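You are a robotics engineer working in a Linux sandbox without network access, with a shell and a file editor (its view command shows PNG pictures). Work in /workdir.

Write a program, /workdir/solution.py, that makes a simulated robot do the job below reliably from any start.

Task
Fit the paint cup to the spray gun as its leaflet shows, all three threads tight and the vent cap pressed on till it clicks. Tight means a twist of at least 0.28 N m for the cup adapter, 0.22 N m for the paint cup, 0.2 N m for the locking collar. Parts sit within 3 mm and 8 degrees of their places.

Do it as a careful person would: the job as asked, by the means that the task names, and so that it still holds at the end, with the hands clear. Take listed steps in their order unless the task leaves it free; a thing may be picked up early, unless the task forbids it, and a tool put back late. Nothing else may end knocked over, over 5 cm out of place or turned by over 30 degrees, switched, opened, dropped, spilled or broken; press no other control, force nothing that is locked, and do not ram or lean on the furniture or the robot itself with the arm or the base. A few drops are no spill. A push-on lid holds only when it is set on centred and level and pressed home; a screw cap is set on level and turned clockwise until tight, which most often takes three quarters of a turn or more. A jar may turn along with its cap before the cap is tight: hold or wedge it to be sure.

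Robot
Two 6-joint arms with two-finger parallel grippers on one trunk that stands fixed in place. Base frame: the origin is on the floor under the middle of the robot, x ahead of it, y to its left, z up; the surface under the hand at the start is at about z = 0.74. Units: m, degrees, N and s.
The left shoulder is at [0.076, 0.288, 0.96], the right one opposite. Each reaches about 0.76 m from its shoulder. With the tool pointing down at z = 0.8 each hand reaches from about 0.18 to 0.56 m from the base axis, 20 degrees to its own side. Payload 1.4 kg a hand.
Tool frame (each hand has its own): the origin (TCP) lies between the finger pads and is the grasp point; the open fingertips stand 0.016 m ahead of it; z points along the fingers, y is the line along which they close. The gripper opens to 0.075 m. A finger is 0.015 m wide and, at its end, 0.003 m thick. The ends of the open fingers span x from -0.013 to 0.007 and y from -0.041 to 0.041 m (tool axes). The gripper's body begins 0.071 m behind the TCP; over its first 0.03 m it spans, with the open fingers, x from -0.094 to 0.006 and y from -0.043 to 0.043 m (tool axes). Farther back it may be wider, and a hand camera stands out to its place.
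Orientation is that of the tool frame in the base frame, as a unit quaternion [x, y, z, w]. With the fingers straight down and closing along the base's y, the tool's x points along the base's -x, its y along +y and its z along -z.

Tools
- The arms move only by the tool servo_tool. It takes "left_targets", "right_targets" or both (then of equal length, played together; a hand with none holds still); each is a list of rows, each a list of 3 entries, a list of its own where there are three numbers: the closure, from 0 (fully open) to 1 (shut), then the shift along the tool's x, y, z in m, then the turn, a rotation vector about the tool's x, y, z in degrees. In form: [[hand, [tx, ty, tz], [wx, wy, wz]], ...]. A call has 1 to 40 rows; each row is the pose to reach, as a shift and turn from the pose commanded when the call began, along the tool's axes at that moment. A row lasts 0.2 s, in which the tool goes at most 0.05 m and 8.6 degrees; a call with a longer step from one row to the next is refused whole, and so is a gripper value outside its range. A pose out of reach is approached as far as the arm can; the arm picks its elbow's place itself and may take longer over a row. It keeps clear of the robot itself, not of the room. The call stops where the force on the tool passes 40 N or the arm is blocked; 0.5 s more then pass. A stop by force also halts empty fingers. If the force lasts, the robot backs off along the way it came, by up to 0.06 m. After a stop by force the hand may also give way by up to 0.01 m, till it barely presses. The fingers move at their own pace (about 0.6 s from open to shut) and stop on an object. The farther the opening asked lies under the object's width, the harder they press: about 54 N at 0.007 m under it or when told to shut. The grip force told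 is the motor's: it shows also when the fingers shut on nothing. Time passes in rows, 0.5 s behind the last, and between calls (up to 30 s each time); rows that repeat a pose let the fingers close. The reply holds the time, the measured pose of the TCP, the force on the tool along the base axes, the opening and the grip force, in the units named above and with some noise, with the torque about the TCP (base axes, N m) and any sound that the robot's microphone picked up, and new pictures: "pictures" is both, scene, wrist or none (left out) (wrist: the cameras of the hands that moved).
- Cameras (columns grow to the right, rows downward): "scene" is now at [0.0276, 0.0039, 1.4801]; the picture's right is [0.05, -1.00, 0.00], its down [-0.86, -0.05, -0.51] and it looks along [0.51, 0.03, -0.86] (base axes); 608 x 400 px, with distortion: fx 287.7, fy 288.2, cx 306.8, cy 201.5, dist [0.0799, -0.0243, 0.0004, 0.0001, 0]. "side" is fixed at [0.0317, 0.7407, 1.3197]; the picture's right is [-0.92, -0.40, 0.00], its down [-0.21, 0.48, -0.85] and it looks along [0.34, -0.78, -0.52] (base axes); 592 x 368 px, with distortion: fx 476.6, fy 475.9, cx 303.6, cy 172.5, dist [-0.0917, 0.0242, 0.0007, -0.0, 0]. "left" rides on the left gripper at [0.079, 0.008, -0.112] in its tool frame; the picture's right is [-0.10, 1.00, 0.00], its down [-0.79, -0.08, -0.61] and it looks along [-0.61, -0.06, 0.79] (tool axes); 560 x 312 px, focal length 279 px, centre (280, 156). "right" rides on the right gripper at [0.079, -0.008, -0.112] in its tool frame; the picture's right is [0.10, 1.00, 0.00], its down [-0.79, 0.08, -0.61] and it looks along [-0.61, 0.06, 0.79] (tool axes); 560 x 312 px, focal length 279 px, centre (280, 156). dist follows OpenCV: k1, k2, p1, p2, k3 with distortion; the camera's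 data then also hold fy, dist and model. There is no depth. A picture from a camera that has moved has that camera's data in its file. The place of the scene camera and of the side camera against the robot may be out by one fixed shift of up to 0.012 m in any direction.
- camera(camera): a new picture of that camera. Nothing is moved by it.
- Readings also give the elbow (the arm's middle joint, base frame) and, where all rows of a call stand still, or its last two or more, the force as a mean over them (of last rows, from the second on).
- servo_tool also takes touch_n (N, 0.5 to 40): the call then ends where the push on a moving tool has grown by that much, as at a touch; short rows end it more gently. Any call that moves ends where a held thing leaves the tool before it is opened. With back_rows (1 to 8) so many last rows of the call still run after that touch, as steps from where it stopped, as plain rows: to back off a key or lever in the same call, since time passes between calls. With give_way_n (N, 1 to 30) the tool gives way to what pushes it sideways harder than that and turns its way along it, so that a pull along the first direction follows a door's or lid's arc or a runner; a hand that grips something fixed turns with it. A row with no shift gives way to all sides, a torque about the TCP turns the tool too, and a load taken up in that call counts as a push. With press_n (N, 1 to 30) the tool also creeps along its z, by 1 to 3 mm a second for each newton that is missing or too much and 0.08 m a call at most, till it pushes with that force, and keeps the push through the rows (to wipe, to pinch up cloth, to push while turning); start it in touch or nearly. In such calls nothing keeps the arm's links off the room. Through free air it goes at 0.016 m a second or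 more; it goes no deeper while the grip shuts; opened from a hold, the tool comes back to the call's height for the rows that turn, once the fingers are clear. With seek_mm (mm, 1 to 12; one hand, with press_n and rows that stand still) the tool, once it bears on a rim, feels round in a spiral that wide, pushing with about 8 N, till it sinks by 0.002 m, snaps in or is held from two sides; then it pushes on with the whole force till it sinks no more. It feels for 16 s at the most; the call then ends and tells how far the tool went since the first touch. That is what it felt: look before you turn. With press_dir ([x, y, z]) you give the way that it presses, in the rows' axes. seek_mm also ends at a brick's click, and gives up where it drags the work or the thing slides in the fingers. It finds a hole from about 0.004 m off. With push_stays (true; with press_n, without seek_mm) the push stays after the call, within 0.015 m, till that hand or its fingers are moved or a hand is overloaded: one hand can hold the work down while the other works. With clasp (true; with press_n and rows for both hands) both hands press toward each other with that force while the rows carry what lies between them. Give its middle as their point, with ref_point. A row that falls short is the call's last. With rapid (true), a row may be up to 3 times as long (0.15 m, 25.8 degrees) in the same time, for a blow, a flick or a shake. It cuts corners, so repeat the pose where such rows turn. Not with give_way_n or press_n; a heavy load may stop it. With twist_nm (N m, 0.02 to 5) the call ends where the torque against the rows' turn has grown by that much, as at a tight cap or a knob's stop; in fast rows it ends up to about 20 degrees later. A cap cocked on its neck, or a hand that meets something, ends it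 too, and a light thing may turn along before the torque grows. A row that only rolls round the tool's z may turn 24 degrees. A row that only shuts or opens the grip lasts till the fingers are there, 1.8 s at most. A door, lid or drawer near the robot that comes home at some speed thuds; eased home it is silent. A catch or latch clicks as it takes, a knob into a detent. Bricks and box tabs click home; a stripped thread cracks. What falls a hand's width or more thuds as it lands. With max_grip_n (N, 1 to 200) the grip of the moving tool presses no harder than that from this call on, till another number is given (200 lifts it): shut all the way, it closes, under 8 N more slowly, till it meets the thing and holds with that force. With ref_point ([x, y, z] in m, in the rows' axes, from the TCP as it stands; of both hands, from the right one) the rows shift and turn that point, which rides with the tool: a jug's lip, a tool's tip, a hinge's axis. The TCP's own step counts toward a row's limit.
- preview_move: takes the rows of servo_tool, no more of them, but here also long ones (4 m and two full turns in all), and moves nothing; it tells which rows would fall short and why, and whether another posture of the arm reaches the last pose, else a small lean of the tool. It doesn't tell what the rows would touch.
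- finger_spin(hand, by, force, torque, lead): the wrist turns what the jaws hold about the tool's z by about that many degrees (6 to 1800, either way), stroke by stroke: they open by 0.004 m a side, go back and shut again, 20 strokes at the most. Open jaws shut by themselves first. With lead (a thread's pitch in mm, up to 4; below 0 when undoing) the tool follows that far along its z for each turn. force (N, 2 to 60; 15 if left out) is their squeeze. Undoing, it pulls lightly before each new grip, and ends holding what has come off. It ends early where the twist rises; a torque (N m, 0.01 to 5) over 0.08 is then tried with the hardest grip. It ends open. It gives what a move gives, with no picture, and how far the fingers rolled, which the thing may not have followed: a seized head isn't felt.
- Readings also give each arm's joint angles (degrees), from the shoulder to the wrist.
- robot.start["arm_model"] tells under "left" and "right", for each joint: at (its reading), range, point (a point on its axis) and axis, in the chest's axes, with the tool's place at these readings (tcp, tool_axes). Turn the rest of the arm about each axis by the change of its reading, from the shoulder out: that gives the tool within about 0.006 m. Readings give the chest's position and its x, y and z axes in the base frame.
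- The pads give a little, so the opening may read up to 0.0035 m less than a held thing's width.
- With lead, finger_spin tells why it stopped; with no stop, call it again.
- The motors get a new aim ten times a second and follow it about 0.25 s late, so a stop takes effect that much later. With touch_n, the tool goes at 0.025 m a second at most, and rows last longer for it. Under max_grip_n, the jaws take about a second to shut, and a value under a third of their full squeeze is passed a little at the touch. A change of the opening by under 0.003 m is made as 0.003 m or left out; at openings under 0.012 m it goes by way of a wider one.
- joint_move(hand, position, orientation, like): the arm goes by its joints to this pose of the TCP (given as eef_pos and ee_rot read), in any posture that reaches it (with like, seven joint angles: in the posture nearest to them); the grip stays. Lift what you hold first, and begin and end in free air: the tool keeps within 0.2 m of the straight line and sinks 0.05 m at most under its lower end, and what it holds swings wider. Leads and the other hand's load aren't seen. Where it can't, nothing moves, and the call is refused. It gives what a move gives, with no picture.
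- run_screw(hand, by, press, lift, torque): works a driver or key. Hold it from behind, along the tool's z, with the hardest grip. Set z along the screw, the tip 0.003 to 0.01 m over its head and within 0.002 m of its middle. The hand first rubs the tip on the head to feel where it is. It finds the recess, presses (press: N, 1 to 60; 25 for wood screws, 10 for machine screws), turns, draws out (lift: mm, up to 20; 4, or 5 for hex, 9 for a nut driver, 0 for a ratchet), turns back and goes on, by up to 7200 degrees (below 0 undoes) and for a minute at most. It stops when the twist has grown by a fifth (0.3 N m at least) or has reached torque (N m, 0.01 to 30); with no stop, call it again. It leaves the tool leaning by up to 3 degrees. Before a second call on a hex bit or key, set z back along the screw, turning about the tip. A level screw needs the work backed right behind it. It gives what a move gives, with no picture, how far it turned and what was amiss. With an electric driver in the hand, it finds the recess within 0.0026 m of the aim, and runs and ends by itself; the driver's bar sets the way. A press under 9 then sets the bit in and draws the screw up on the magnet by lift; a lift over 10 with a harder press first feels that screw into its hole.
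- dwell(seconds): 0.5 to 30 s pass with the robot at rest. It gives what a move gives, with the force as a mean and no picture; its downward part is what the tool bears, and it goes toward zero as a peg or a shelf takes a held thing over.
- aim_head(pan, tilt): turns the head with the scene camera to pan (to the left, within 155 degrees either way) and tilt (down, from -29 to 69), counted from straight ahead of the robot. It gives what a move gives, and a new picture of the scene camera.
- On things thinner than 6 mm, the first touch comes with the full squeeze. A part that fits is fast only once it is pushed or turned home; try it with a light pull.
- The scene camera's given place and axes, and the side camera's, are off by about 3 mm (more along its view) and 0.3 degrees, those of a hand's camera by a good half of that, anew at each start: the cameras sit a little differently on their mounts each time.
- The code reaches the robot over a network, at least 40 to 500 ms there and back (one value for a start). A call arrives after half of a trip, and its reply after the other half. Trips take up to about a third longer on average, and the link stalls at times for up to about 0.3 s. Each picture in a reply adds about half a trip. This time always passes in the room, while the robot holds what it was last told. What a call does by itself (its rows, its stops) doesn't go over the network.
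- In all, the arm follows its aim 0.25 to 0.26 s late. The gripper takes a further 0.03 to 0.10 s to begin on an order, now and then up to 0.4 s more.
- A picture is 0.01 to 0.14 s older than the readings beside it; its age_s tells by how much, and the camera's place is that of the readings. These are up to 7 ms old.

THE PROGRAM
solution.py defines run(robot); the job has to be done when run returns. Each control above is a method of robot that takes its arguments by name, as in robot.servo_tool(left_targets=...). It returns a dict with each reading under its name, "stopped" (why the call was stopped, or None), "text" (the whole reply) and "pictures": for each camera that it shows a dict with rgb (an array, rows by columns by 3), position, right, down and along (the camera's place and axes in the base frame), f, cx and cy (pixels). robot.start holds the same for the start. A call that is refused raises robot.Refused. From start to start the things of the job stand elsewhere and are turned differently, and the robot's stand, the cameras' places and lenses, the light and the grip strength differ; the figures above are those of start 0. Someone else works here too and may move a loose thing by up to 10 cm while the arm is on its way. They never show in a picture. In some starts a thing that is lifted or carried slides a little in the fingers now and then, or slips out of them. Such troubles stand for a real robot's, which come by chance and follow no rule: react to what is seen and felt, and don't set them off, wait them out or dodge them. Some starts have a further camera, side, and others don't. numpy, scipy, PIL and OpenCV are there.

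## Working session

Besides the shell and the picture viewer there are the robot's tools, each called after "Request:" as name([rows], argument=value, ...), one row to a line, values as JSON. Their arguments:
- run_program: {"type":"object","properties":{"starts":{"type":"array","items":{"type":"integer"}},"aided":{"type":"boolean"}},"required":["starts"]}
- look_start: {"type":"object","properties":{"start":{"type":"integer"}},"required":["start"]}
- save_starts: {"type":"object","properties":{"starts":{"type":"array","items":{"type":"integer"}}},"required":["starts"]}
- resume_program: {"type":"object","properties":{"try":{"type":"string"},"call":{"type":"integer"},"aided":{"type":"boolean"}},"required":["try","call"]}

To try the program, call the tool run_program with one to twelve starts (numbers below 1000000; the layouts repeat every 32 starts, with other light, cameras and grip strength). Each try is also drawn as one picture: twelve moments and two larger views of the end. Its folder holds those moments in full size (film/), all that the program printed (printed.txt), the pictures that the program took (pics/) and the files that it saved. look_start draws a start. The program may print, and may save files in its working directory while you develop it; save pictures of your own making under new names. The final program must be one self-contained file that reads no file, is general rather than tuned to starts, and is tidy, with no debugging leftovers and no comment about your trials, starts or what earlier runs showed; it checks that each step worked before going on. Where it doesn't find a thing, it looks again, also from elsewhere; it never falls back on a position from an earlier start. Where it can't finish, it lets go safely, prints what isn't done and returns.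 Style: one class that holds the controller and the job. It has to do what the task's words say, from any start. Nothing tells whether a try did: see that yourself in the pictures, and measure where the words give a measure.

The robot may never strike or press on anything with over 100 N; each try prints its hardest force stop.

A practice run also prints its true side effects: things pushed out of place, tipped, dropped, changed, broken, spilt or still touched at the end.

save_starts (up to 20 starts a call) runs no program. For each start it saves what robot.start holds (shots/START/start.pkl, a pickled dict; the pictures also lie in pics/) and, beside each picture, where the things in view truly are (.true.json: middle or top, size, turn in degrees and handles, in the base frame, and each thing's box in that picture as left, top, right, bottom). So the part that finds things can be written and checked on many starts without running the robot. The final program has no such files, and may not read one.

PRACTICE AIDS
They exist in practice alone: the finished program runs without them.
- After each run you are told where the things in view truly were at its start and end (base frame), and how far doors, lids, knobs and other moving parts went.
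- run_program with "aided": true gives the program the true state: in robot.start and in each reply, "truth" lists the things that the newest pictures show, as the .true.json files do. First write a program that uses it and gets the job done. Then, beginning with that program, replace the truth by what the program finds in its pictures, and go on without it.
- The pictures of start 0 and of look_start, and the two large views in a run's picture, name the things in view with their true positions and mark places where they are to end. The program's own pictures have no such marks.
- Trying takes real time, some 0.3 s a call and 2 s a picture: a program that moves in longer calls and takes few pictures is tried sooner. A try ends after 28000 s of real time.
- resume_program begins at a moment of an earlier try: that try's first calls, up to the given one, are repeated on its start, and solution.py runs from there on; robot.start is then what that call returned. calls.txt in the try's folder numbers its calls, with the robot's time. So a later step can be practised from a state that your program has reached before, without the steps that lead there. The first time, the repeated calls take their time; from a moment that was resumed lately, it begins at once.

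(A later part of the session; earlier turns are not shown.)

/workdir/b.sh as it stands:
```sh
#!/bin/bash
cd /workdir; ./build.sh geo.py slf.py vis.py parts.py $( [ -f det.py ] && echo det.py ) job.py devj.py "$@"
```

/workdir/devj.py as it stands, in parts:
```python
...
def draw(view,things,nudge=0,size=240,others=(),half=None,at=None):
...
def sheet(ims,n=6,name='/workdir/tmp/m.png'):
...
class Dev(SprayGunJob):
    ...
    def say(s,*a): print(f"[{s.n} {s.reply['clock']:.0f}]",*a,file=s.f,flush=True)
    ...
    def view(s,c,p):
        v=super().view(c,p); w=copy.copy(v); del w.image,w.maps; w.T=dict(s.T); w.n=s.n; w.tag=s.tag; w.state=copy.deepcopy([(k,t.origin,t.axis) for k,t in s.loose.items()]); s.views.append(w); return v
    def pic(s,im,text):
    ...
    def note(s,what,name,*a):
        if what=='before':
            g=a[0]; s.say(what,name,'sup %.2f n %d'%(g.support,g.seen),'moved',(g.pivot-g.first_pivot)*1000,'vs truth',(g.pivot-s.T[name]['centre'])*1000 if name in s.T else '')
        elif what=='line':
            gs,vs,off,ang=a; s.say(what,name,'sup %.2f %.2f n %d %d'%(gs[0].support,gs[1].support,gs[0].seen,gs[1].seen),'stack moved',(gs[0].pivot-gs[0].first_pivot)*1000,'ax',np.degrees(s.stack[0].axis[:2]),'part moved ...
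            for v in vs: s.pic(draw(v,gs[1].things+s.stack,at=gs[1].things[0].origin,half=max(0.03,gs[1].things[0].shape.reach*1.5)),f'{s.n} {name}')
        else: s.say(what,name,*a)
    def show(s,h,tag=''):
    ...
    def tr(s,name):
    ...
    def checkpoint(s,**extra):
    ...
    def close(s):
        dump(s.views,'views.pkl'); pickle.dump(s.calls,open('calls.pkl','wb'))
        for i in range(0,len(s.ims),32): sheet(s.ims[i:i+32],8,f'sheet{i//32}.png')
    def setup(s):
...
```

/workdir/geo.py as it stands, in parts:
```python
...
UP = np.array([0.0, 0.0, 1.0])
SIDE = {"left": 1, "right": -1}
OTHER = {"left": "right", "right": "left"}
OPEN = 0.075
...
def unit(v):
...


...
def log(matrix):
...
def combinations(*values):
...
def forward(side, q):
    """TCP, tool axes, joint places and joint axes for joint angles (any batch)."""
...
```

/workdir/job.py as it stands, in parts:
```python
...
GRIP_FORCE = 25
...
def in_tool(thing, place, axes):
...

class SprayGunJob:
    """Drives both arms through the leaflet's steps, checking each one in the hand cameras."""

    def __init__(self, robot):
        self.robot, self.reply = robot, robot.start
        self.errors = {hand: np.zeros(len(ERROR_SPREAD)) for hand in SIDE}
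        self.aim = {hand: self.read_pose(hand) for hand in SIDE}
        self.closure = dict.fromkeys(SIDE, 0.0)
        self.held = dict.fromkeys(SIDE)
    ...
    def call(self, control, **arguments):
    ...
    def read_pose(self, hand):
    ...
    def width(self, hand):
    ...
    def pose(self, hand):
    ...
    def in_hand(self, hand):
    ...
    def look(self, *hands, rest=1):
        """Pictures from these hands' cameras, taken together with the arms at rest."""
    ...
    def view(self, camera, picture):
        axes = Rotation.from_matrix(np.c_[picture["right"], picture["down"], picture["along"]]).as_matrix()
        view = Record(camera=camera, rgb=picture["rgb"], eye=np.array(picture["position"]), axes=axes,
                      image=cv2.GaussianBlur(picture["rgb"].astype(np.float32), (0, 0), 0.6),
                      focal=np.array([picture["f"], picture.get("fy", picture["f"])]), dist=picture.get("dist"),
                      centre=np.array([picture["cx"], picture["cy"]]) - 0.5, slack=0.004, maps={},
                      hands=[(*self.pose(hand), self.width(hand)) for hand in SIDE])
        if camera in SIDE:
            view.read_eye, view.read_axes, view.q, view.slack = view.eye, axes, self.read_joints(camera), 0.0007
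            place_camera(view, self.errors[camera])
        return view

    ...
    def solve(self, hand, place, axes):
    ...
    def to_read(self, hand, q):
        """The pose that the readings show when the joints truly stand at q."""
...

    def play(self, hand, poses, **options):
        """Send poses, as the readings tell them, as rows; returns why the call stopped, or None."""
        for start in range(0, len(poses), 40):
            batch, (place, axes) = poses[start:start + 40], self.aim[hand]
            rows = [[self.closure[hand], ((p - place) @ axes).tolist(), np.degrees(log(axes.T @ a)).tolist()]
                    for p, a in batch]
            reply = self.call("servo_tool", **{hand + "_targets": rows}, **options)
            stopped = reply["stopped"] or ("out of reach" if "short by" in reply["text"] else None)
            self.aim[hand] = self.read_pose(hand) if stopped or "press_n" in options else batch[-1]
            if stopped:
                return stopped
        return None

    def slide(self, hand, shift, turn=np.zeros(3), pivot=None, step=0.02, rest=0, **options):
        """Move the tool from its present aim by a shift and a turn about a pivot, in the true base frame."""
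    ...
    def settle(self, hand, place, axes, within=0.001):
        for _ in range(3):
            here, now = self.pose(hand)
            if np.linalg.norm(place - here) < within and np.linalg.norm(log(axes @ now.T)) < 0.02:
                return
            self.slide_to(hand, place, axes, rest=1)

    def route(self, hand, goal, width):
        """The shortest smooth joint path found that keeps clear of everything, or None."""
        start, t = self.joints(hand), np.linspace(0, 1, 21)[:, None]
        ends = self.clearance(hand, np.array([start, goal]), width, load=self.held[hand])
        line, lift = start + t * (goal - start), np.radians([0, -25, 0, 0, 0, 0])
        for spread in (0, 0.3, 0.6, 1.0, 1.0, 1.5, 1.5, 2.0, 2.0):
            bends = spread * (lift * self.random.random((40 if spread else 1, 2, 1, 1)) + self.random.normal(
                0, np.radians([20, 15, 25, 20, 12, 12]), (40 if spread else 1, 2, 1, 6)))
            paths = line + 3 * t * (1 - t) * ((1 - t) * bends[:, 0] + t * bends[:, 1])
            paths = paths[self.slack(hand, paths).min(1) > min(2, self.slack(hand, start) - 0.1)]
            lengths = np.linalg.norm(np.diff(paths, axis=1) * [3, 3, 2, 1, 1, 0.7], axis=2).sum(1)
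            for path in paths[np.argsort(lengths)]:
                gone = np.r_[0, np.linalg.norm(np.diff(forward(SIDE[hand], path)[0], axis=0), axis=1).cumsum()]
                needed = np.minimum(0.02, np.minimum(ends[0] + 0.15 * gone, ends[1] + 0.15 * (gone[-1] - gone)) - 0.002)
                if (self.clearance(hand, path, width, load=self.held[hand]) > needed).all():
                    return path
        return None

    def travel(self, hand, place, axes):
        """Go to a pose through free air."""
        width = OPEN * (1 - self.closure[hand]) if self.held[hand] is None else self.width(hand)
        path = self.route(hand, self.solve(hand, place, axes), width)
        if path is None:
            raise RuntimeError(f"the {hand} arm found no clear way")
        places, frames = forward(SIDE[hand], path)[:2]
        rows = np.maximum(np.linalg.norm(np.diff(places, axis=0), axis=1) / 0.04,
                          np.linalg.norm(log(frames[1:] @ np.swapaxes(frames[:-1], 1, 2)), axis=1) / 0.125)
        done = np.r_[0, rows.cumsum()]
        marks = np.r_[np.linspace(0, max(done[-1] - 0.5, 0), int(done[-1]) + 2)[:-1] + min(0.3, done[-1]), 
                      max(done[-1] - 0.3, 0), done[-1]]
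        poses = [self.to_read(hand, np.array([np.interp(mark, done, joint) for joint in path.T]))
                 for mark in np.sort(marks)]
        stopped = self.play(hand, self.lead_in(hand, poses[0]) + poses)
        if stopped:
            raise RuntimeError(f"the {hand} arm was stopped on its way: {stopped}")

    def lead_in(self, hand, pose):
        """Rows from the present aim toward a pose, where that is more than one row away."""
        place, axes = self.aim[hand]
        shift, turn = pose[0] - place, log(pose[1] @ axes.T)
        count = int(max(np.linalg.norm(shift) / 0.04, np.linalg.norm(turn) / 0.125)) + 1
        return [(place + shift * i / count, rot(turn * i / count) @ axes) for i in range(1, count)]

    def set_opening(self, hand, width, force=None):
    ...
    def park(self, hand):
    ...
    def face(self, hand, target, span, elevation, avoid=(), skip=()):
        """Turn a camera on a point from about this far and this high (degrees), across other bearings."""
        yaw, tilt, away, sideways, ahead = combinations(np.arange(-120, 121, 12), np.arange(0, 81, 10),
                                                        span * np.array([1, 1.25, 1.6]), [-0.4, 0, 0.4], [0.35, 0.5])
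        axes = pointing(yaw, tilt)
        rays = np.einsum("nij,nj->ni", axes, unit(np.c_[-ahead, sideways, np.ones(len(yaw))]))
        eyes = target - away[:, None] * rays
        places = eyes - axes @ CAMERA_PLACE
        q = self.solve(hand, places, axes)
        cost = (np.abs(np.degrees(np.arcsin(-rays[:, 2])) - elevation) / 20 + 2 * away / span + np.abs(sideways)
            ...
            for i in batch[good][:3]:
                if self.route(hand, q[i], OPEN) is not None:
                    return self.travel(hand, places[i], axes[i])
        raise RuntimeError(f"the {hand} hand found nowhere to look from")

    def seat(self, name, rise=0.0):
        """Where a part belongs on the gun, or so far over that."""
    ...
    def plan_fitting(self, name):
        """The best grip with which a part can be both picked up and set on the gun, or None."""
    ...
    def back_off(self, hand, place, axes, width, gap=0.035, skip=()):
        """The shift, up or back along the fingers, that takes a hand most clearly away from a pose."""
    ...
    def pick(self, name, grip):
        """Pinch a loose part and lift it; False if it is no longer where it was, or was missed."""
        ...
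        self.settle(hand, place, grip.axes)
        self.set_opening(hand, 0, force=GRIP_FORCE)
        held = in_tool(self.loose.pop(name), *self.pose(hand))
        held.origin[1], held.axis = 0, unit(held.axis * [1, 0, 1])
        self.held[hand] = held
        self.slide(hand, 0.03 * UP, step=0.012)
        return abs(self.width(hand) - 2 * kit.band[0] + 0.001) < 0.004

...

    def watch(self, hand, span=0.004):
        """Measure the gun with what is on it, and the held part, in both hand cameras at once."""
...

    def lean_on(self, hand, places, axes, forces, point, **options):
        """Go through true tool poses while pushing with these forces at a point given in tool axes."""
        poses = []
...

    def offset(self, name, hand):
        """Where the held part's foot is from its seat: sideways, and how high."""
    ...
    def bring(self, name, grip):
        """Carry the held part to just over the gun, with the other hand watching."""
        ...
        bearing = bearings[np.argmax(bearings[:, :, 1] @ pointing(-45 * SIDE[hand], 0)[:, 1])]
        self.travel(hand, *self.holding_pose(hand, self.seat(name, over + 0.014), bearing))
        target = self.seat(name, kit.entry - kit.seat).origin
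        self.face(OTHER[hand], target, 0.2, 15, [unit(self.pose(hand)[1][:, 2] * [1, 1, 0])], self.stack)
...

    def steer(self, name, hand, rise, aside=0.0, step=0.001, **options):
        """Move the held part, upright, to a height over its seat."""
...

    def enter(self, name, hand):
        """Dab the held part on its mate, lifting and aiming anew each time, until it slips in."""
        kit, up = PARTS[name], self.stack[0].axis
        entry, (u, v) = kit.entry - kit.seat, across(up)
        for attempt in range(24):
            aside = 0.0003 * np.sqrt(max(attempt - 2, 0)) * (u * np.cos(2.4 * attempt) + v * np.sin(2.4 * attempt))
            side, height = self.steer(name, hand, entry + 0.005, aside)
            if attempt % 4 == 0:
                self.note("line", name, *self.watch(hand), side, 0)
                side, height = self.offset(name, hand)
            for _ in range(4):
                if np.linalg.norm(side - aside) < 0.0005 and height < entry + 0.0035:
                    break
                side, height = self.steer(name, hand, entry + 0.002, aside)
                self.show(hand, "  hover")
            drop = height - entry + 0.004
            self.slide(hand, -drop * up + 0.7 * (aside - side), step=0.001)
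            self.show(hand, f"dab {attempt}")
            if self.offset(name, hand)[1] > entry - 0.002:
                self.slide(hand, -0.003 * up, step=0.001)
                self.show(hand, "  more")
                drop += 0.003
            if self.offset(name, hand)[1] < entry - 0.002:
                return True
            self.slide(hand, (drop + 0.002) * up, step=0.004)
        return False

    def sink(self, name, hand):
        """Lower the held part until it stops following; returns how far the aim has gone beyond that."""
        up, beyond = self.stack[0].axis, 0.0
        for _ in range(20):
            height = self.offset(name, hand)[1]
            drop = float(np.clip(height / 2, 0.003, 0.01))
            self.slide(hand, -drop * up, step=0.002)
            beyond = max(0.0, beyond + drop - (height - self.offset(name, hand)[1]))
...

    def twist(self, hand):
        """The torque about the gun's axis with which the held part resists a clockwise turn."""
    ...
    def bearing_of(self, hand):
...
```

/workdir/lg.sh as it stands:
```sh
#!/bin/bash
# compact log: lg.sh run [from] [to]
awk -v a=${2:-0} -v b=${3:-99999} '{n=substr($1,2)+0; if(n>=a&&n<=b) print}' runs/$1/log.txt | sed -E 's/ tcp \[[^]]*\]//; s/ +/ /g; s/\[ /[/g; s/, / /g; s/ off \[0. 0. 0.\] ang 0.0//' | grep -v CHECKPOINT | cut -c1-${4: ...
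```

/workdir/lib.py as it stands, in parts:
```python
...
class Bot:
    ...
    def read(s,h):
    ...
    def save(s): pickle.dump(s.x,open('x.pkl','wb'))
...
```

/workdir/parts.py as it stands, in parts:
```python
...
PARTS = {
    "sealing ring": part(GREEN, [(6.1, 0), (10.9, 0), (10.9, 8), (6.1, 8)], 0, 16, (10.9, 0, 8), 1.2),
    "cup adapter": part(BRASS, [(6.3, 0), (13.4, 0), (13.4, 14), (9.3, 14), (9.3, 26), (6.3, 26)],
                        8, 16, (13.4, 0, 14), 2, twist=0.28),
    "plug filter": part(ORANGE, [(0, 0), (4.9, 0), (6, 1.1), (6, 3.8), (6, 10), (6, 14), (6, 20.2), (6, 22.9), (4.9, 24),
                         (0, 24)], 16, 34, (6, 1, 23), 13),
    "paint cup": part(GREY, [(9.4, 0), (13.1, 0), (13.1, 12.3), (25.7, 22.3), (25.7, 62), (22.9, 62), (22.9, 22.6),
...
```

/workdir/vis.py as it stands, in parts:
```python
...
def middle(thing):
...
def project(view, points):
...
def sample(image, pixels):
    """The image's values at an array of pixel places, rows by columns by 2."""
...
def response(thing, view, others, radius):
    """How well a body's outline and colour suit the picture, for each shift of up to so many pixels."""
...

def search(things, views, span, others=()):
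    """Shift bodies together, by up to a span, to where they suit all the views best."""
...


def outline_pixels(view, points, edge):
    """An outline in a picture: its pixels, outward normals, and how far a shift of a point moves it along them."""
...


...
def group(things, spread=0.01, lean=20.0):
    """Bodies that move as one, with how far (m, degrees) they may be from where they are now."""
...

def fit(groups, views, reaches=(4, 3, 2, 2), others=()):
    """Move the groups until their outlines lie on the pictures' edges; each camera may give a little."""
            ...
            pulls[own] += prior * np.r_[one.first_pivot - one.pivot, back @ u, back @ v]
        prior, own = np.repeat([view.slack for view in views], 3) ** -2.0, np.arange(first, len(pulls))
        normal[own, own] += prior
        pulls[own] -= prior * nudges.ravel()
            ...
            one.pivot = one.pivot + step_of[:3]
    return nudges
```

View /workdir/runs/016_start33/sheet0.png

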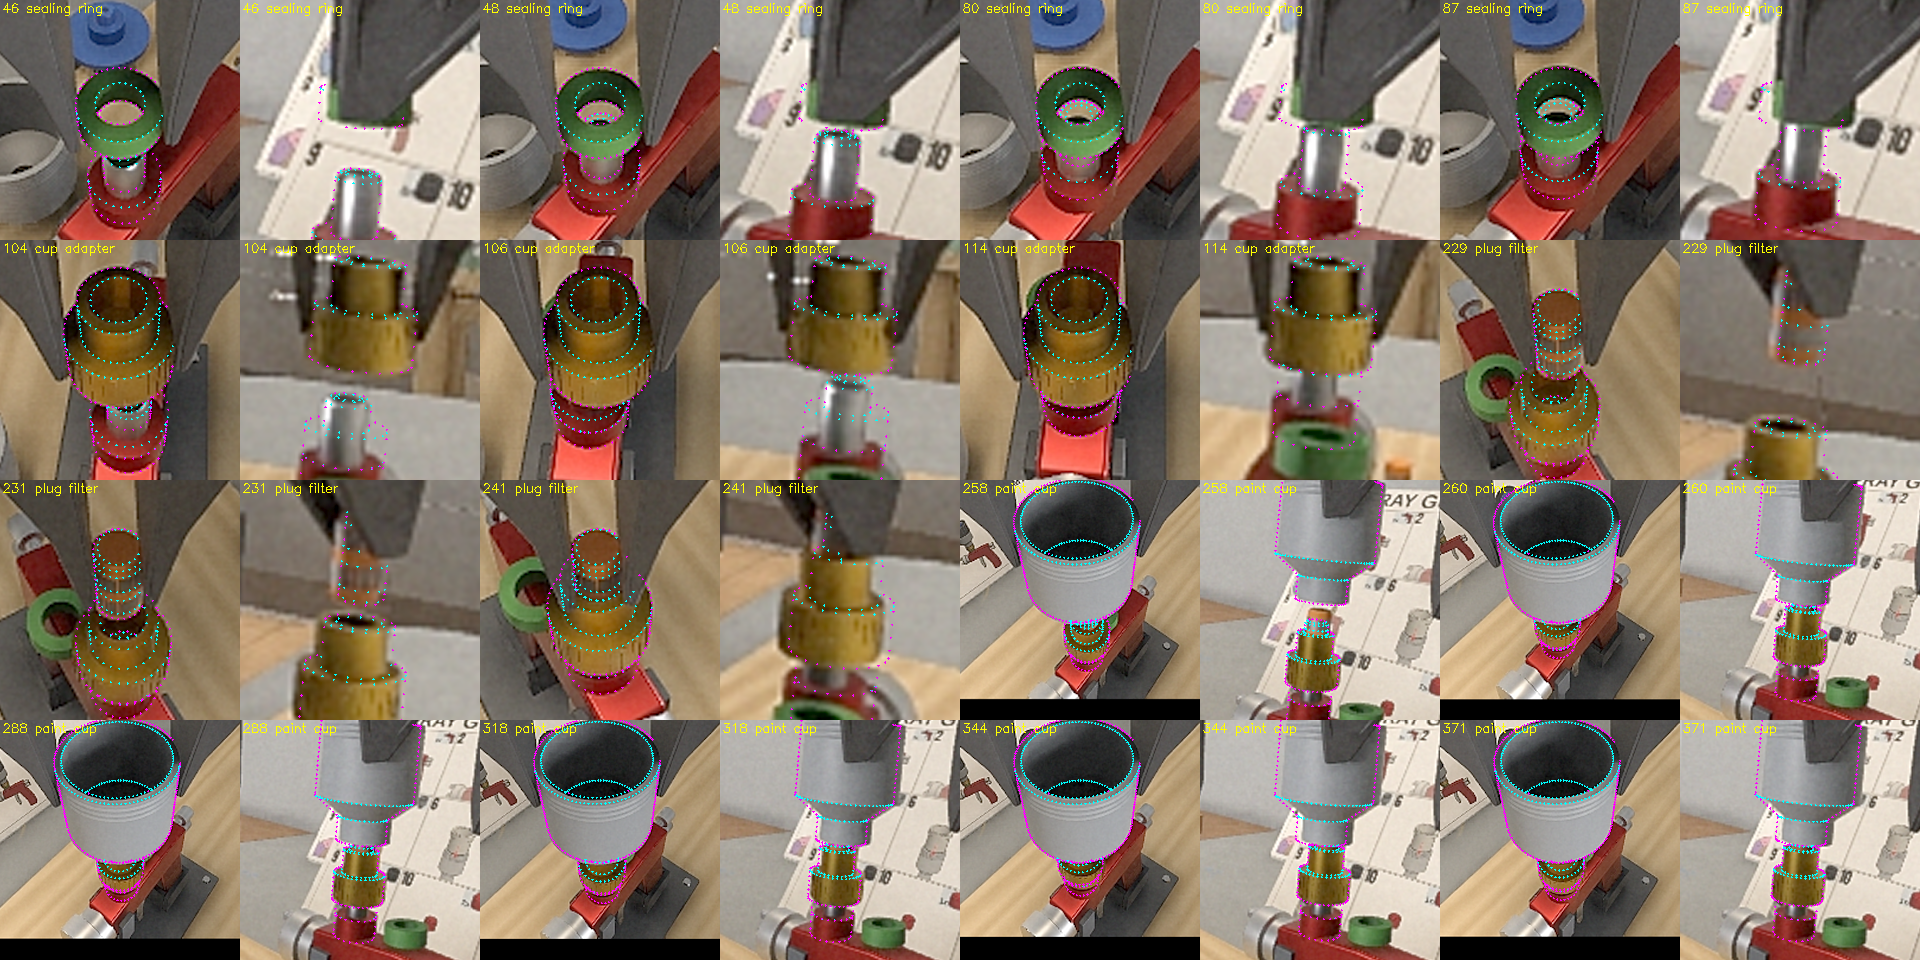

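```bash
cd /workdir && ./lg.sh 016_start33 200 300 150 | grep -v "hover\|regrip" | sed -E 's/ T \[[^]]*\]//' | head -70; ./lg.sh 016_start33 300 500 150 | grep "dab" | sed -E 's/ T \[[^]]*\]//' | cut -c1-100 | head -30
```

```text
[201 345] arc 120 115 grip 30
[203 348] turn 940 tw 0.05 None part [0.3 -2.4 -0.4] lag [0.9 -2.5 3.7] F [-0.1 -0.6 3.6] w 0.0259 27.7
[204 350] turn 970 tw 0.04 None part [0.1 -1.4 -0.4] lag [1.8 -1.6 3.6] F [-1.6 0.6 1.8] w 0.0259 27.5
[205 351] turn 1000 tw 0.07 None part [0.7 -0.8 -0.6] lag [3. -1.1 3.5] F [1.3 -2.6 2.1] w 0.0259 28.1
[206 353] turn 1030 tw 0.03 None part [0.9 -0.9 -0.2] lag [3.4 -1.1 3.9] F [1.9 -1.5 2.6] w 0.0259 27.9
[206 353] truth cup adapter foot [0. 18. 10.] yaw -118.0 tilt 1 gun [0.347 0.086 0.817] -91.0 1
[216 367] truth cup adapter foot [0. 17. 10.] yaw -118.0 tilt 0 gun [0.347 0.086 0.817] -90.0 0
[216 367] plug filter left 0.0 0.01299999999999999 48
[219 374] before plug filter sup 0.60 n 133 moved [-0. -0.1 0.5] vs truth [-5.3 -0.7 -2.5]
[226 384] picked True part [6.3 224.1 -104.2] lag [-1.9 -0.8 -3.6] F [-0.5 0.4 -0.4] w 0.0112 23.0
[229 395] line plug filter sup 0.56 0.64 n 339 142 stack moved [-0.3 0.2 -0.2] ax [1.8 0.2] part moved [-0.3 -0.3 0.7]
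[229 395] truth plug filter foot [0. 20. 53.] yaw -73.0 tilt 1 gun [0.347 0.086 0.817] -90.0 0
[231 399] line plug filter sup 0.57 0.64 n 349 141 stack moved [-0.2 -0. -0.1] ax [1.6 0.4] part moved [-0.2 -0.1 0.7] off [-0.1 -1.7 0. ] ang 0.0
[236 407] dab 0 part [0.3 -0.2 17.3] lag [-0.6 -0.1 1.1] F [1.5 -1.3 0.5] w 0.0112 22.4
[237 408] more part [0.7 0.3 14.2] lag [-0.2 0.3 1. ] F [0.3 -1.1 0.5] w 0.0112 22.9
[238 410] sink 1.5 part [0.9 0.5 8.6] lag [0.2 0.7 2.4] F [-0.6 0.3 -0.7] w 0.0112 22.9
[239 411] sink 3.6 part [0.2 -0.5 6.5] lag [-0.4 -0.3 4.6] F [0.5 -0.1 3.4] w 0.0112 22.4
[240 413] sink 6.7 part [0.9 0.4 6.3] lag [0.2 0.8 7.7] F [-0.3 0.3 4.5] w 0.0112 23.0
[241 414] line plug filter sup 0.50 0.59 n 300 89 stack moved [-0.1 -0. -0.2] ax [1.5 0.3] part moved [-0.3 -0.4 -0.1]
[241 414] end part [-0.5 -0.7 5.6] lag [0.2 0.8 7.7] F [0.2 -0.1 4.9] w 0.0112 22.6
[241 414] truth plug filter foot [0. 17. 24.] yaw -74.0 tilt 1 gun [0.347 0.086 0.817] -90.0 0
[245 418] truth plug filter foot [0. 17. 24.] yaw -74.0 tilt 0 gun [0.347 0.086 0.817] -90.0 0
[245 418] paint cup left 10.0 0.04100000000000001 42
[248 430] before paint cup sup 0.51 n 265 moved [1.1 -0.2 -1.3] vs truth [-4.7 1.6 -2.5]
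[255 440] picked True part [65.4 -7.9 -110.3] lag [-1.6 1.3 -5.1] F [-1.0 -0.1 -0.5] w 0.0512 22.3
[258 448] line paint cup sup 0.64 0.66 n 353 470 stack moved [-0.5 -0.5 0.6] ax [1.3 0.1] part moved [-0. -0.2 0.6]
[258 448] truth paint cup foot [5. 19. 53.] yaw 47.0 tilt 1 gun [0.347 0.086 0.817] -90.0 0
[260 452] line paint cup sup 0.63 0.65 n 297 472 stack moved [-0.6 -0.1 0.4] ax [1.2 0.2] part moved [-0.3 -0.3 0.8] off [-2.4 0.2 0.1] ang 0.0
[263 457] dab 0 part [0.6 0. 11.8] lag [0.1 0.3 2.3] F [0.1 -1.0 3.5] w 0.0512 22.5
[264 458] more part [0.4 -0.7 11.7] lag [-0.2 -0.3 5.2] F [0.9 -1.1 4.9] w 0.0512 22.1
[268 465] dab 1 part [-0.1 -0.9 11.7] lag [1.1 1.1 4.6] F [0.4 0.1 3.6] w 0.0512 22.9
[269 466] more part [-0. -1.1 11.6] lag [1.1 1. 7.5] F [0.6 0.0 5.9] w 0.0512 21.8
[276 476] dab 2 part [1. 0.3 11.9] lag [0.7 0. 4.9] F [1.2 -0.2 3.8] w 0.0512 22.8
[277 478] more part [1. 0.2 11.8] lag [0.6 0.1 7.8] F [0.2 -0.8 5.4] w 0.0512 22.2
[284 487] dab 3 part [1.1 0.1 11.7] lag [0.8 0. 4.1] F [-0.4 -1.2 3.6] w 0.0512 21.9
[285 488] more part [0.6 -0.5 11.8] lag [0.1 -0.4 7.1] F [0.2 0.4 3.0] w 0.0512 22.6
[288 492] line paint cup sup 0.58 0.59 n 303 470 stack moved [-0.2 0.2 0. ] ax [1.3 0.4] part moved [0.1 -0.6 0.2] off [-0.4 -0. 0. ] ang 0.0
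[291 497] dab 4 part [1.6 -1. 11.8] lag [0.7 -0.3 4.4] F [-1.9 1.1 2.0] w 0.0512 22.6
[292 499] more part [1.6 -1.1 11.8] lag [0.7 -0.3 7.4] F [-0.1 -2.0 4.5] w 0.0512 21.7
[299 509] dab 5 part [1.8 -0.6 11.9] lag [1.7 0.9 3.8] F [-0.4 -0.2 2.8] w 0.0512 22.3
[300 510] more part [1.2 -1.2 11.8] lag [1. 0.5 6.7] F [0.9 -0.8 4.6] w 0.0512 22.1
[307 519] dab 6 part [1.4 0.9 12.2] lag [1. 1.8 3.4] F [1.3 -0.8 2.5] w 0.0512 21.8
[314 529] dab 7 part [-0.4 -0.3 11.7] lag [0.8 1.7 4.2] F [0.2 0.0 2.6] w 0.0512 22.2
[322 540] dab 8 part [1.1 0.6 12.1] lag [0.8 0.5 2.7] F [0.3 -0.1 3.0] w 0.0512 21.9
[330 551] dab 9 part [0.8 -0.7 12.1] lag [1.1 1.2 3.8] F [0.0 -0.4 2.8] w 0.0512 22.6
[335 558] dab 10 part [0. -0.4 11.9] lag [0.7 1. 4.7] F [0.3 -1.4 5.6] w 0.0512 22.7
[340 566] dab 11 part [-0.2 0.2 11.9] lag [0.4 -0.2 4.7] F [0.4 -0.2 4.9] w 0.0512 22.3
[349 579] dab 12 part [-0.3 -0. 12.4] lag [0.8 1.1 2. ] F [-0.4 0.4 1.9] w 0.0512 21.6
[354 587] dab 13 part [1.5 -0.5 12. ] lag [0.4 0.4 3.6] F [0.3 0.0 3.6] w 0.0512 21.9
[361 597] dab 14 part [0.6 0.2 12.4] lag [1.3 0.8 3. ] F [0.5 -0.6 3.4] w 0.0512 22.1
[367 606] dab 15 part [-0. -0.5 12.2] lag [1.5 1.4 4.7] F [0.4 0.6 3.9] w 0.0512 21.9
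[374 616] dab 16 part [2.1 -0.1 11.7] lag [-0.3 0.3 4.2] F [1.9 0.7 4.5] w 0.0512 22.3
[382 628] dab 17 part [0.7 -1.5 12.8] lag [1.4 1. 1.8] F [0.3 0.2 0.1] w 0.0512 22.5
[389 638] dab 18 part [1.4 -0.8 11.8] lag [0.7 0.4 2. ] F [0.4 -0.9 2.1] w 0.0512 22.1
[397 649] dab 19 part [-0.2 1. 11.8] lag [0.7 -0.5 3.3] F [-0.7 -0.3 2.0] w 0.0512 22.0
[406 662] dab 20 part [-0.5 -0.5 12.2] lag [0.9 0.1 2.3] F [0.4 -0.3 1.4] w 0.0512 22.0
[412 672] dab 21 part [2.3 0.5 11.9] lag [1.2 0.2 3.3] F [-0.5 -0.8 3.7] w 0.0512 22.3
[420 684] dab 22 part [-0.2 0.9 12.1] lag [0.4 0.7 1.7] F [0.3 -0.4 0.3] w 0.0512 22.3
[426 694] dab 23 part [0.8 -1.8 11.9] lag [1.3 0.4 4. ] F [0.8 -0.9 3.8] w 0.0512 22.3
```

```bash
cd /workdir && ls runs/003_start0/pics runs/004_start4/pics | head -60
```

```text
runs/003_start0/pics:
000_left.json
000_left.png
000_right.json
000_right.png
000_scene.json
000_scene.png
000_side.json
000_side.png
007_right.json
007_right.png
010_right.json
010_right.png
014_right.json
014_right.png
016_right.json
016_right.png
019_right.json
019_right.png
021_scene.json
021_scene.png

runs/004_start4/pics:
000_left.json
000_left.png
000_right.json
000_right.png
000_scene.json
000_scene.png
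000_side.json
000_side.png
003_scene.json
003_scene.png
005_left.json
005_left.png
009_left.json
009_left.png
013_left.json
013_left.png
016_left.json
016_left.png
020_left.json
020_left.png
024_left.json
024_left.png
028_left.json
028_left.png
034_right.json
034_right.png
039_right.json
039_right.png
043_right.json
043_right.png
046_right.json
046_right.png
050_right.json
050_right.png
054_right.json
054_right.png
```

```bash
cd /workdir && python3 -c "
from PIL import Image
import numpy as np
ims=[np.array(Image.open(f'runs/003_start0/pics/{n}_right.png').convert('RGB').rotate(180).resize((1008,562),Image.BICUBIC)) for n in ('010','014','016','019')]
Image.fromarray(np.vstack([np.hstack(ims[:2]),np.hstack(ims[2:])])).save('tmp/m.png')"
```

```text
(no output)
```

View /workdir/tmp/m.png

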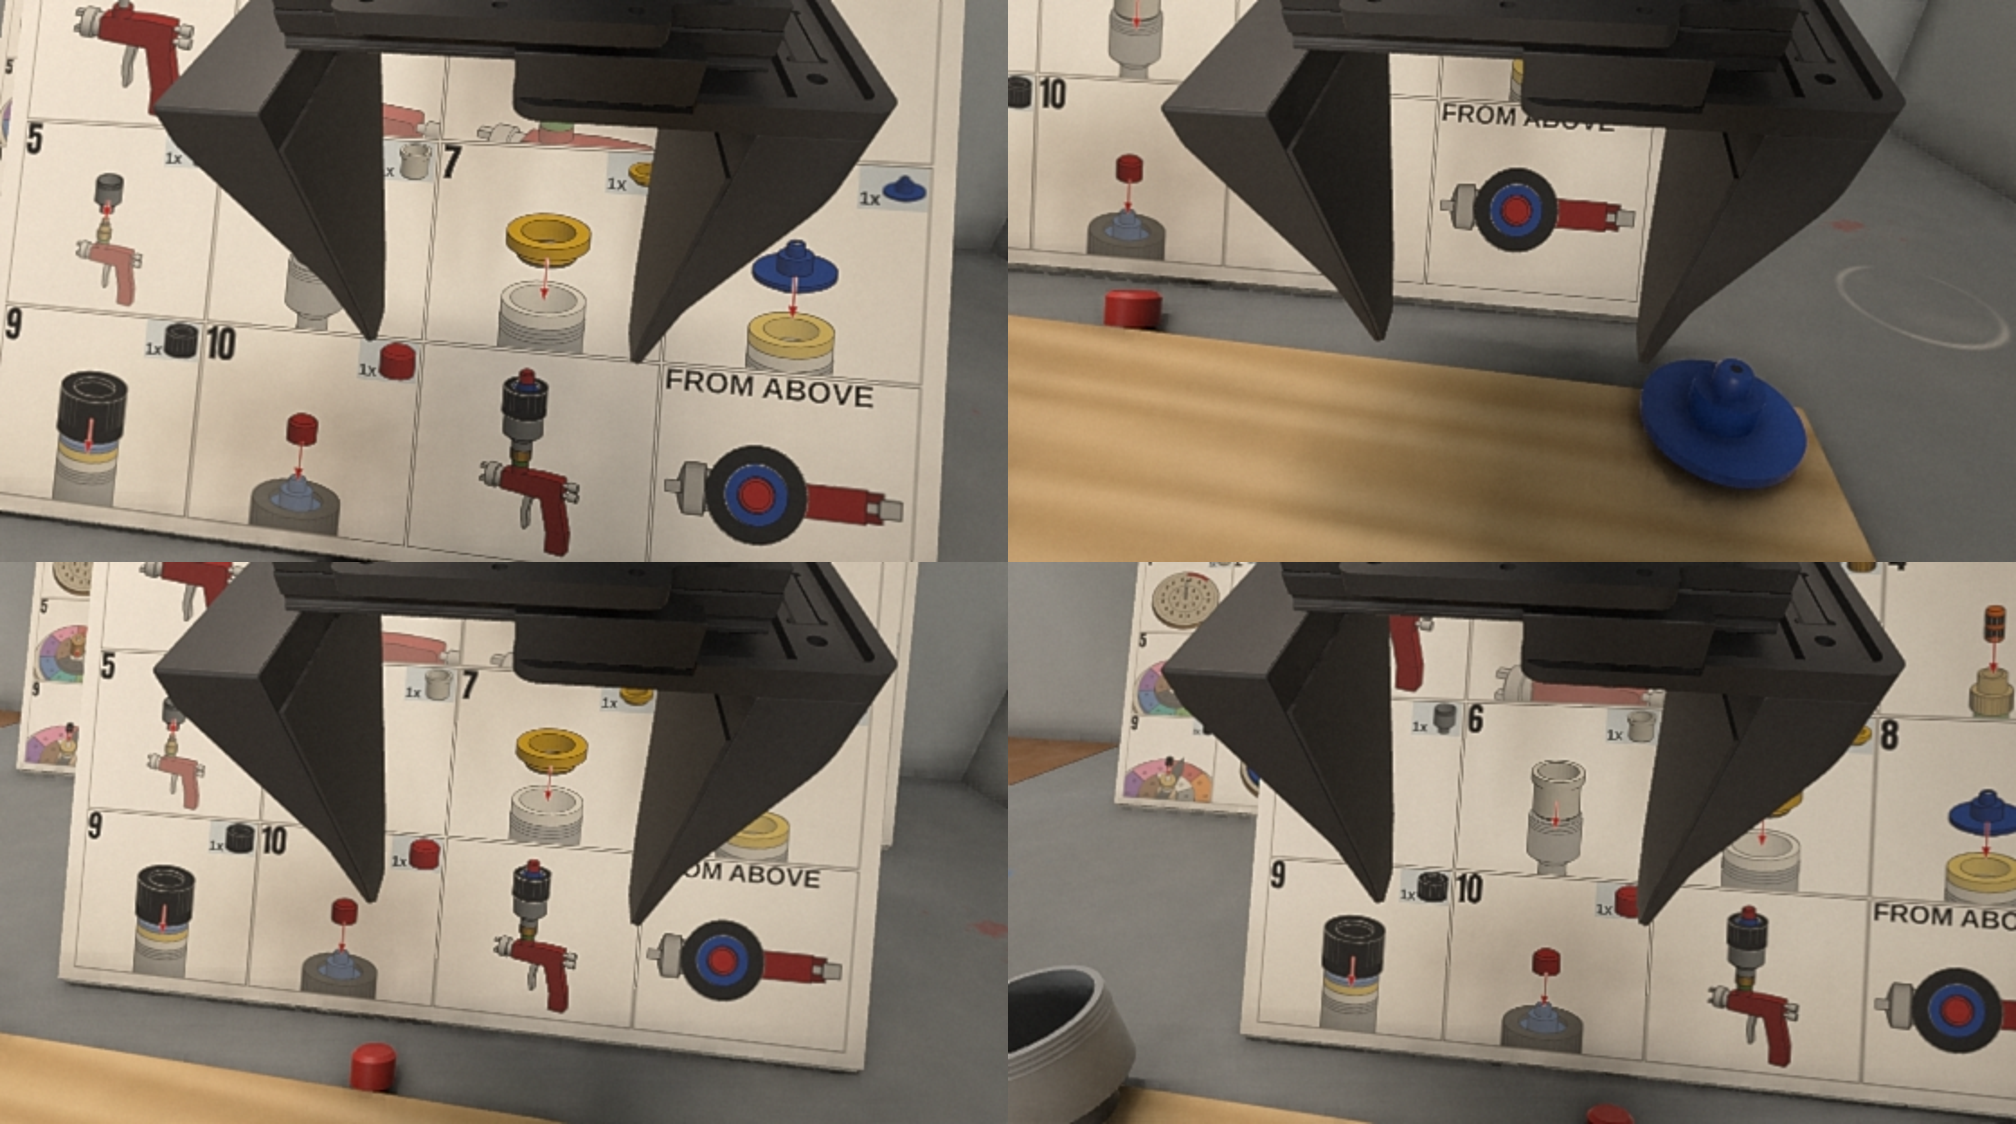

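```bash
cd /workdir && python3 - <<'EOF'
import re
s=open('vis.py').read()
a=s.index('def search(things'); b=s.index('def outline_pixels')
s=s[:a]+'''def best_shift(terms, span, everything):
    """The shift, up to a span, that suits the pictures best; a term is bodies, a view and the shift's sign."""
    steps = np.linspace(-span, span, 21)
    shifts = np.column_stack(combinations(steps, steps, steps))
    shifts = shifts[np.linalg.norm(shifts, axis=1) < 1.05 * span]
    total, count = np.zeros(len(shifts)), 10
    for things, view, sign in terms:
        pivot = middle(things[-1])
        moves = project(view, pivot + sign * shifts) - project(view, pivot)
        radius = int(min(np.abs(moves).max(), 90)) + 2
        found = [response(thing, view, [t for t in everything if t is not thing], radius) for thing in things]
        blur = 0.6 + (0.5 * view.slack + 0.03 * span) * view.focal[0] / np.linalg.norm(pivot - view.eye)
        scores = cv2.GaussianBlur(sum(one[0] for one in found), (0, 0), 0.7)
        scores = cv2.GaussianBlur(cv2.dilate(scores, np.ones((2 * int(blur / 1.5) + 1,) * 2)), (0, 0), blur / 2)
        total += sample(scores, moves[None] + radius)[0]
        count += sum(one[1] for one in found)
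    total = total / count - 0.03 * (shifts ** 2).sum(1) / span ** 2
    return shifts[total.argmax()], total.max()


def search(things, views, span, others=()):
    """Shift bodies together, by up to a span, to where they suit all the views best."""
    shift, score = best_shift([(things, view, 1) for view in views], span, [*things, *others])
    for thing in things:
        thing.origin = thing.origin + shift
    return score


'''+s[b:]
s=s.replace('''        prior, own = np.repeat([view.slack for view in views], 3) ** -2.0, np.arange(first, len(pulls))
''','''        prior, own = np.repeat([give or view.slack for view in views], 3) ** -2.0, np.arange(first, len(pulls))
''').replace("def fit(groups, views, reaches=(4, 3, 2, 2), others=()):","def fit(groups, views, reaches=(4, 3, 2, 2), others=(), give=None):")
s=s.replace('''    return nudges
''','''    return nudges


def line_up(held, stack, own, watching, span):
    """Measure a held body against a stack, in its own hand's view and in views from the other hand."""
    everything = [held, *stack]
    search([held], [own], span, stack)
    for view in watching:
        view.eye = view.eye - best_shift([(stack, view, 1)], 0.008, everything)[0]
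    shift = best_shift([(stack, own, -1)] + [([held], view, 1) for view in watching], span + 0.002, everything)[0]
    for thing in stack:
        thing.origin = thing.origin - shift
    for view in watching:
        view.eye, view.slack = view.eye - shift, 0.003
    groups, own.slack = [group(stack, 0.002, 0.7), group([held], 0.002, 6)], 0.0002
    groups[0].first_axis = UP
    for view, nudge in zip([own, *watching], fit(groups, [own, *watching], (3, 2, 2, 1.5, 1.5))):
        view.eye = view.eye - nudge
    return groups
''')
s=s.replace("others=(), give=None):","others=()):").replace("give or view.slack","view.slack")
open('vis.py','w').write(s)

s=open('job.py').read()
a=s.index('    def watch(self'); b=s.index('    def lean_on')
s=s[:a]+'''    def watch(self, name, hand, span=0.005):
        """Measure the held part against the gun: in its own hand's camera, and from two sides in the other's."""
        other, watching, bearings = OTHER[hand], [], []
        target = self.in_hand(hand).origin
        for _ in range(2):
            self.face(other, target, 0.19, 12, bearings, self.stack)
            watching += self.look(other)
            bearings.append(unit((target - watching[-1].eye) * [1, 1, 0]))
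        own, thing = self.look(hand)[0], self.in_hand(hand)
        groups = line_up(thing, self.stack, own, watching, span)
        self.held[hand] = in_tool(thing, *self.pose(hand))
        self.note("line", name, groups, [own, *watching], hand)
        return groups

'''+s[b:]
a=s.index('        target = self.seat(name, kit.entry - kit.seat).origin'); b=s.index('    def steer(')
s=s[:a]+'\n'+s[b:]
s=s.replace("over + 0.014), bearing))","over + 0.010), bearing))")
a=s.index('    def enter('); b=s.index('    def sink(')
s=s[:a]+'''    def enter(self, name, hand):
        """Dab the held part on its mate, lifting and aiming anew each time, until it slips in."""
        kit, up = PARTS[name], self.stack[0].axis
        entry = kit.entry - kit.seat
        for attempt in range(30):
            if attempt % 10 == 0:
                self.steer(name, hand, entry + 0.005)
                self.watch(name, hand, 0.008)
                for rise in (0.004, 0.002, 0.002):
                    side, height = self.steer(name, hand, entry + rise)
                    self.show(hand, "  hover")
                    if np.linalg.norm(side) < 0.0006 and height < entry + 0.0035:
                        break
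                self.slide(hand, -(height - entry + 0.005) * up - 0.5 * side, step=0.001)
            else:
                place, axes = self.aim[hand]
                self.play(hand, [(place - 0.5 * side + rise * up, axes)
                                 for rise in (0.005, 0.009, 0.009, 0.006, 0.004, 0.002, 0.001, 0.0)])
            side, height = self.offset(name, hand)
            self.show(hand, f"dab {attempt}")
            if height > entry - 0.002 and self.lag(hand) @ up < 0.003:
                self.slide(hand, -0.003 * up, step=0.001)
                side, height = self.offset(name, hand)
                self.show(hand, "  more")
            if height < entry - 0.002:
                return True
            if attempt % 10 == 9:
                self.slide(hand, 0.009 * up, step=0.005)
        return False

    def lag(self, hand):
        return self.read_pose(hand)[0] - self.aim[hand][0]

'''+s[b:]
# travel: ask the robot first
a=s.index('        path = self.route(hand, self.solve(hand, place, axes), width)'); b=s.index('    def lead_in')
s=s[:a]+'''        for _ in range(3):
            path = self.route(hand, self.solve(hand, place, axes), width)
            if path is None:
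                break
            poses = self.paced(hand, path)
            preview = self.rows(hand, poses[::-1][::len(poses) // 40 + 1][::-1])
            if "short by" not in self.robot.preview_move(**preview)["text"]:
                stopped = self.play(hand, poses)
                if stopped:
                    raise Setback(f"the {hand} arm was stopped on its way: {stopped}")
                return
        raise NoWay(f"the {hand} arm found no clear way")

    def paced(self, hand, path):
        """A joint path as poses a row apart, with a soft start and end."""
        places, frames = forward(SIDE[hand], path)[:2]
        rows = np.maximum(np.linalg.norm(np.diff(places, axis=0), axis=1) / 0.04,
                          np.linalg.norm(log(frames[1:] @ np.swapaxes(frames[:-1], 1, 2)), axis=1) / 0.125)
        done = np.r_[0, rows.cumsum()]
        marks = np.r_[np.linspace(0, max(done[-1] - 0.5, 0), int(done[-1]) + 2)[:-1] + min(0.3, done[-1]),
                      max(done[-1] - 0.3, 0), done[-1]]
        poses = [self.to_read(hand, np.array([np.interp(mark, done, joint) for joint in path.T]))
                 for mark in np.sort(marks)]
        return self.lead_in(hand, poses[0]) + poses

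'''+s[b:]
s=s.replace('''            batch, (place, axes) = poses[start:start + 40], self.aim[hand]
            rows = [[self.closure[hand], ((p - place) @ axes).tolist(), np.degrees(log(axes.T @ a)).tolist()]
                    for p, a in batch]
            reply = self.call("servo_tool", **{hand + "_targets": rows}, **options)
''','''            batch = poses[start:start + 40]
            reply = self.call("servo_tool", **self.rows(hand, batch), **options)
''').replace('''    def play(self''','''    def rows(self, hand, poses):
        place, axes = self.aim[hand]
        return {hand + "_targets": [[self.closure[hand], ((p - place) @ axes).tolist(),
                                     np.degrees(log(axes.T @ a)).tolist()] for p, a in poses]}

    def play(self''')
s=s.replace('''                if self.route(hand, q[i], OPEN) is not None:
                    return self.travel(hand, places[i], axes[i])
        raise RuntimeError(f"the {hand} hand found nowhere''','''                with suppress(NoWay):
                    return self.travel(hand, places[i], axes[i])
        raise NoWay(f"the {hand} hand found nowhere''')
s=s.replace('''class SprayGunJob:''','''class Setback(Exception):
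    """A step went wrong and has to be taken up again."""


class NoWay(Setback):
    """A move could not be planned; nothing has moved."""


class SprayGunJob:''')
s=s.replace('''        self.set_opening(hand, 0, force=GRIP_FORCE)
''','''        self.set_opening(hand, 0, force=GRIP_FORCE)
        self.show(hand, "shut")
''').replace('''        self.slide(hand, 0.03 * UP, step=0.012)
        return abs(''','''        return not self.slide(hand, 0.03 * UP, step=0.012) and abs(''')
open('job.py','w').write(s)
s=open('geo.py').read(); open('geo.py','w').write('from contextlib import suppress\n'+s)

s=open('devj.py').read()
a=s.index("            gs,vs,off,ang=a"); b=s.index("        else: s.say(what,name,*a)")
s=s[:a]+'''            gs,vs,h=a; t=gs[1].things[0]; top=s.stack[-1]; names=list(PARTS); i=names.index(name); ref=np.array(s.T[names[i-1]]['centre'] if i else np.add(s.T['spray gun']['centre'],[0,0.017,0.054]))
            e=((middle(t)-middle(top))-(np.array(s.T[name]['centre'])-ref))*1000
            s.say(what,name,'sup %.2f %.2f n %d %d'%(gs[0].support,gs[1].support,gs[0].seen,gs[1].seen),'vs truth',e,'ax',np.degrees(s.stack[0].axis[:2]),np.degrees(t.axis[:2]),'nudge',[np.round((v.eye-v.eye0)*1000,1).tolist() for v in vs[1:]],'az',[int(np.degrees(np.arctan2(*(t.origin-v.eye)[1::-1]))) for v in vs],'inlet',s.stack[0].origin*1000)
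            for v in vs: s.pic(draw(v,gs[1].things+s.stack,at=gs[1].things[0].origin,half=max(0.025,gs[1].things[0].shape.reach*1.2)),f'{s.n} {name}')
'''+s[b:]
s=s.replace("v=super().view(c,p); w=copy.copy(v);","v=super().view(c,p); v.eye0=v.eye; w=copy.copy(v); w.stack=[copy.copy(t) for t in s.stack]; w.held={h:t and s.in_hand(h) for h,t in s.held.items()};")
s=s.replace("range(0,len(s.ims),32): sheet(s.ims[i:i+32],8,f'sheet{i//32}.png')","range(0,len(s.ims),24): sheet(s.ims[i:i+24],6,f'sheet{i//24}.png')")
open('devj.py','w').write(s)
s=open('parts.py').read(); s=s.replace("16, 34, (6, 1, 23), 13)","22, 34, (6, 1, 23), 13)"); open('parts.py','w').write(s)
EOF
cat > ex9.py <<'EOF'
from devj import *
def arc(j,h,g):
    b=j.bearing_of(h); ok=lambda a:np.abs((g.turns-a+180)%360-180).min()<3
    cw=0
    while ok(b-cw-5) and cw<200: cw+=5
    ccw=0
    while ok(b+ccw+5) and ccw<200: ccw+=5
    return cw,ccw
def screw(j,name,h,g,beyond,forces=(10,)*7+(14,18,22,26,30)):
    kit=PARTS[name]; up=j.stack[0].axis; j.park(OTHER[h]); total=0; piv=lambda:j.stack[0].origin+up*((j.pose(h)[0]-j.stack[0].origin)@up); k=0
    for it in range(14):
        f=forces[min(k,len(forces)-1)]; k+=1
        cw,ccw=arc(j,h,g); j.say('arc',cw,ccw,'grip',f)
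        j.set_opening(h,0,force=f); cw=min(cw,180); n=max(1,int(cw//45)); tw=0
        for i in range(n):
            st=j.slide(h,0*UP,-np.radians(cw/n)*up,piv(),step=0.02,pictures='wrist' if i==n-1 else 'none'); total+=cw/n
            tw=j.twist(h); j.show(h,f'turn {total:.0f} tw {tw:.2f} {st}')
            if tw>0.15: k=max(k,7); break
        j.tr(name)
        if tw>kit.twist+0.12: break
        j.slide(h,beyond*up); j.set_opening(h,2*kit.band[0]+0.009)
        cw,ccw=arc(j,h,g); j.slide(h,0*UP,np.radians(min(ccw,180))*up,piv())
        j.steer(name,h,j.offset(name,h)[1]); j.set_opening(h,0,force=f); j.slide(h,-beyond*up)
def run(robot):
    j=Dev(robot)
    try:
        j.setup(); j.checkpoint()
        for name in list(PARTS)[:4]:
            j.name=name; kit=PARTS[name]
            g=j.plan_fitting(name); h=g.hand; j.say(name,h,g.pitch,g.lowest,len(g.turns))
            j.park(OTHER[h]); ok=j.pick(name,g); j.show(h,f'picked {ok}')
            if not ok: break
            j.bring(name,g); j.checkpoint(g=g,name=name)
            if not j.enter(name,h): break
            beyond=j.sink(name,h)
            j.watch(name,h); j.show(h,'end'); j.tr(name); j.checkpoint(g=g,name=name,beyond=beyond)
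            if kit.twist: screw(j,name,h,g,0.003)
            j.slide(h,0.003*UP)
            j.set_opening(h,2*kit.band[0]+0.01); j.held[h]=None; j.stack.append(j.seat(name)); j.slide(h,j.back_off(h,*j.pose(h),j.width(h),0.04)); j.look(h); j.tr(name); j.checkpoint(name=name)
    finally: j.close()
EOF
./b.sh ex9.py
```

```text
(no output)
```

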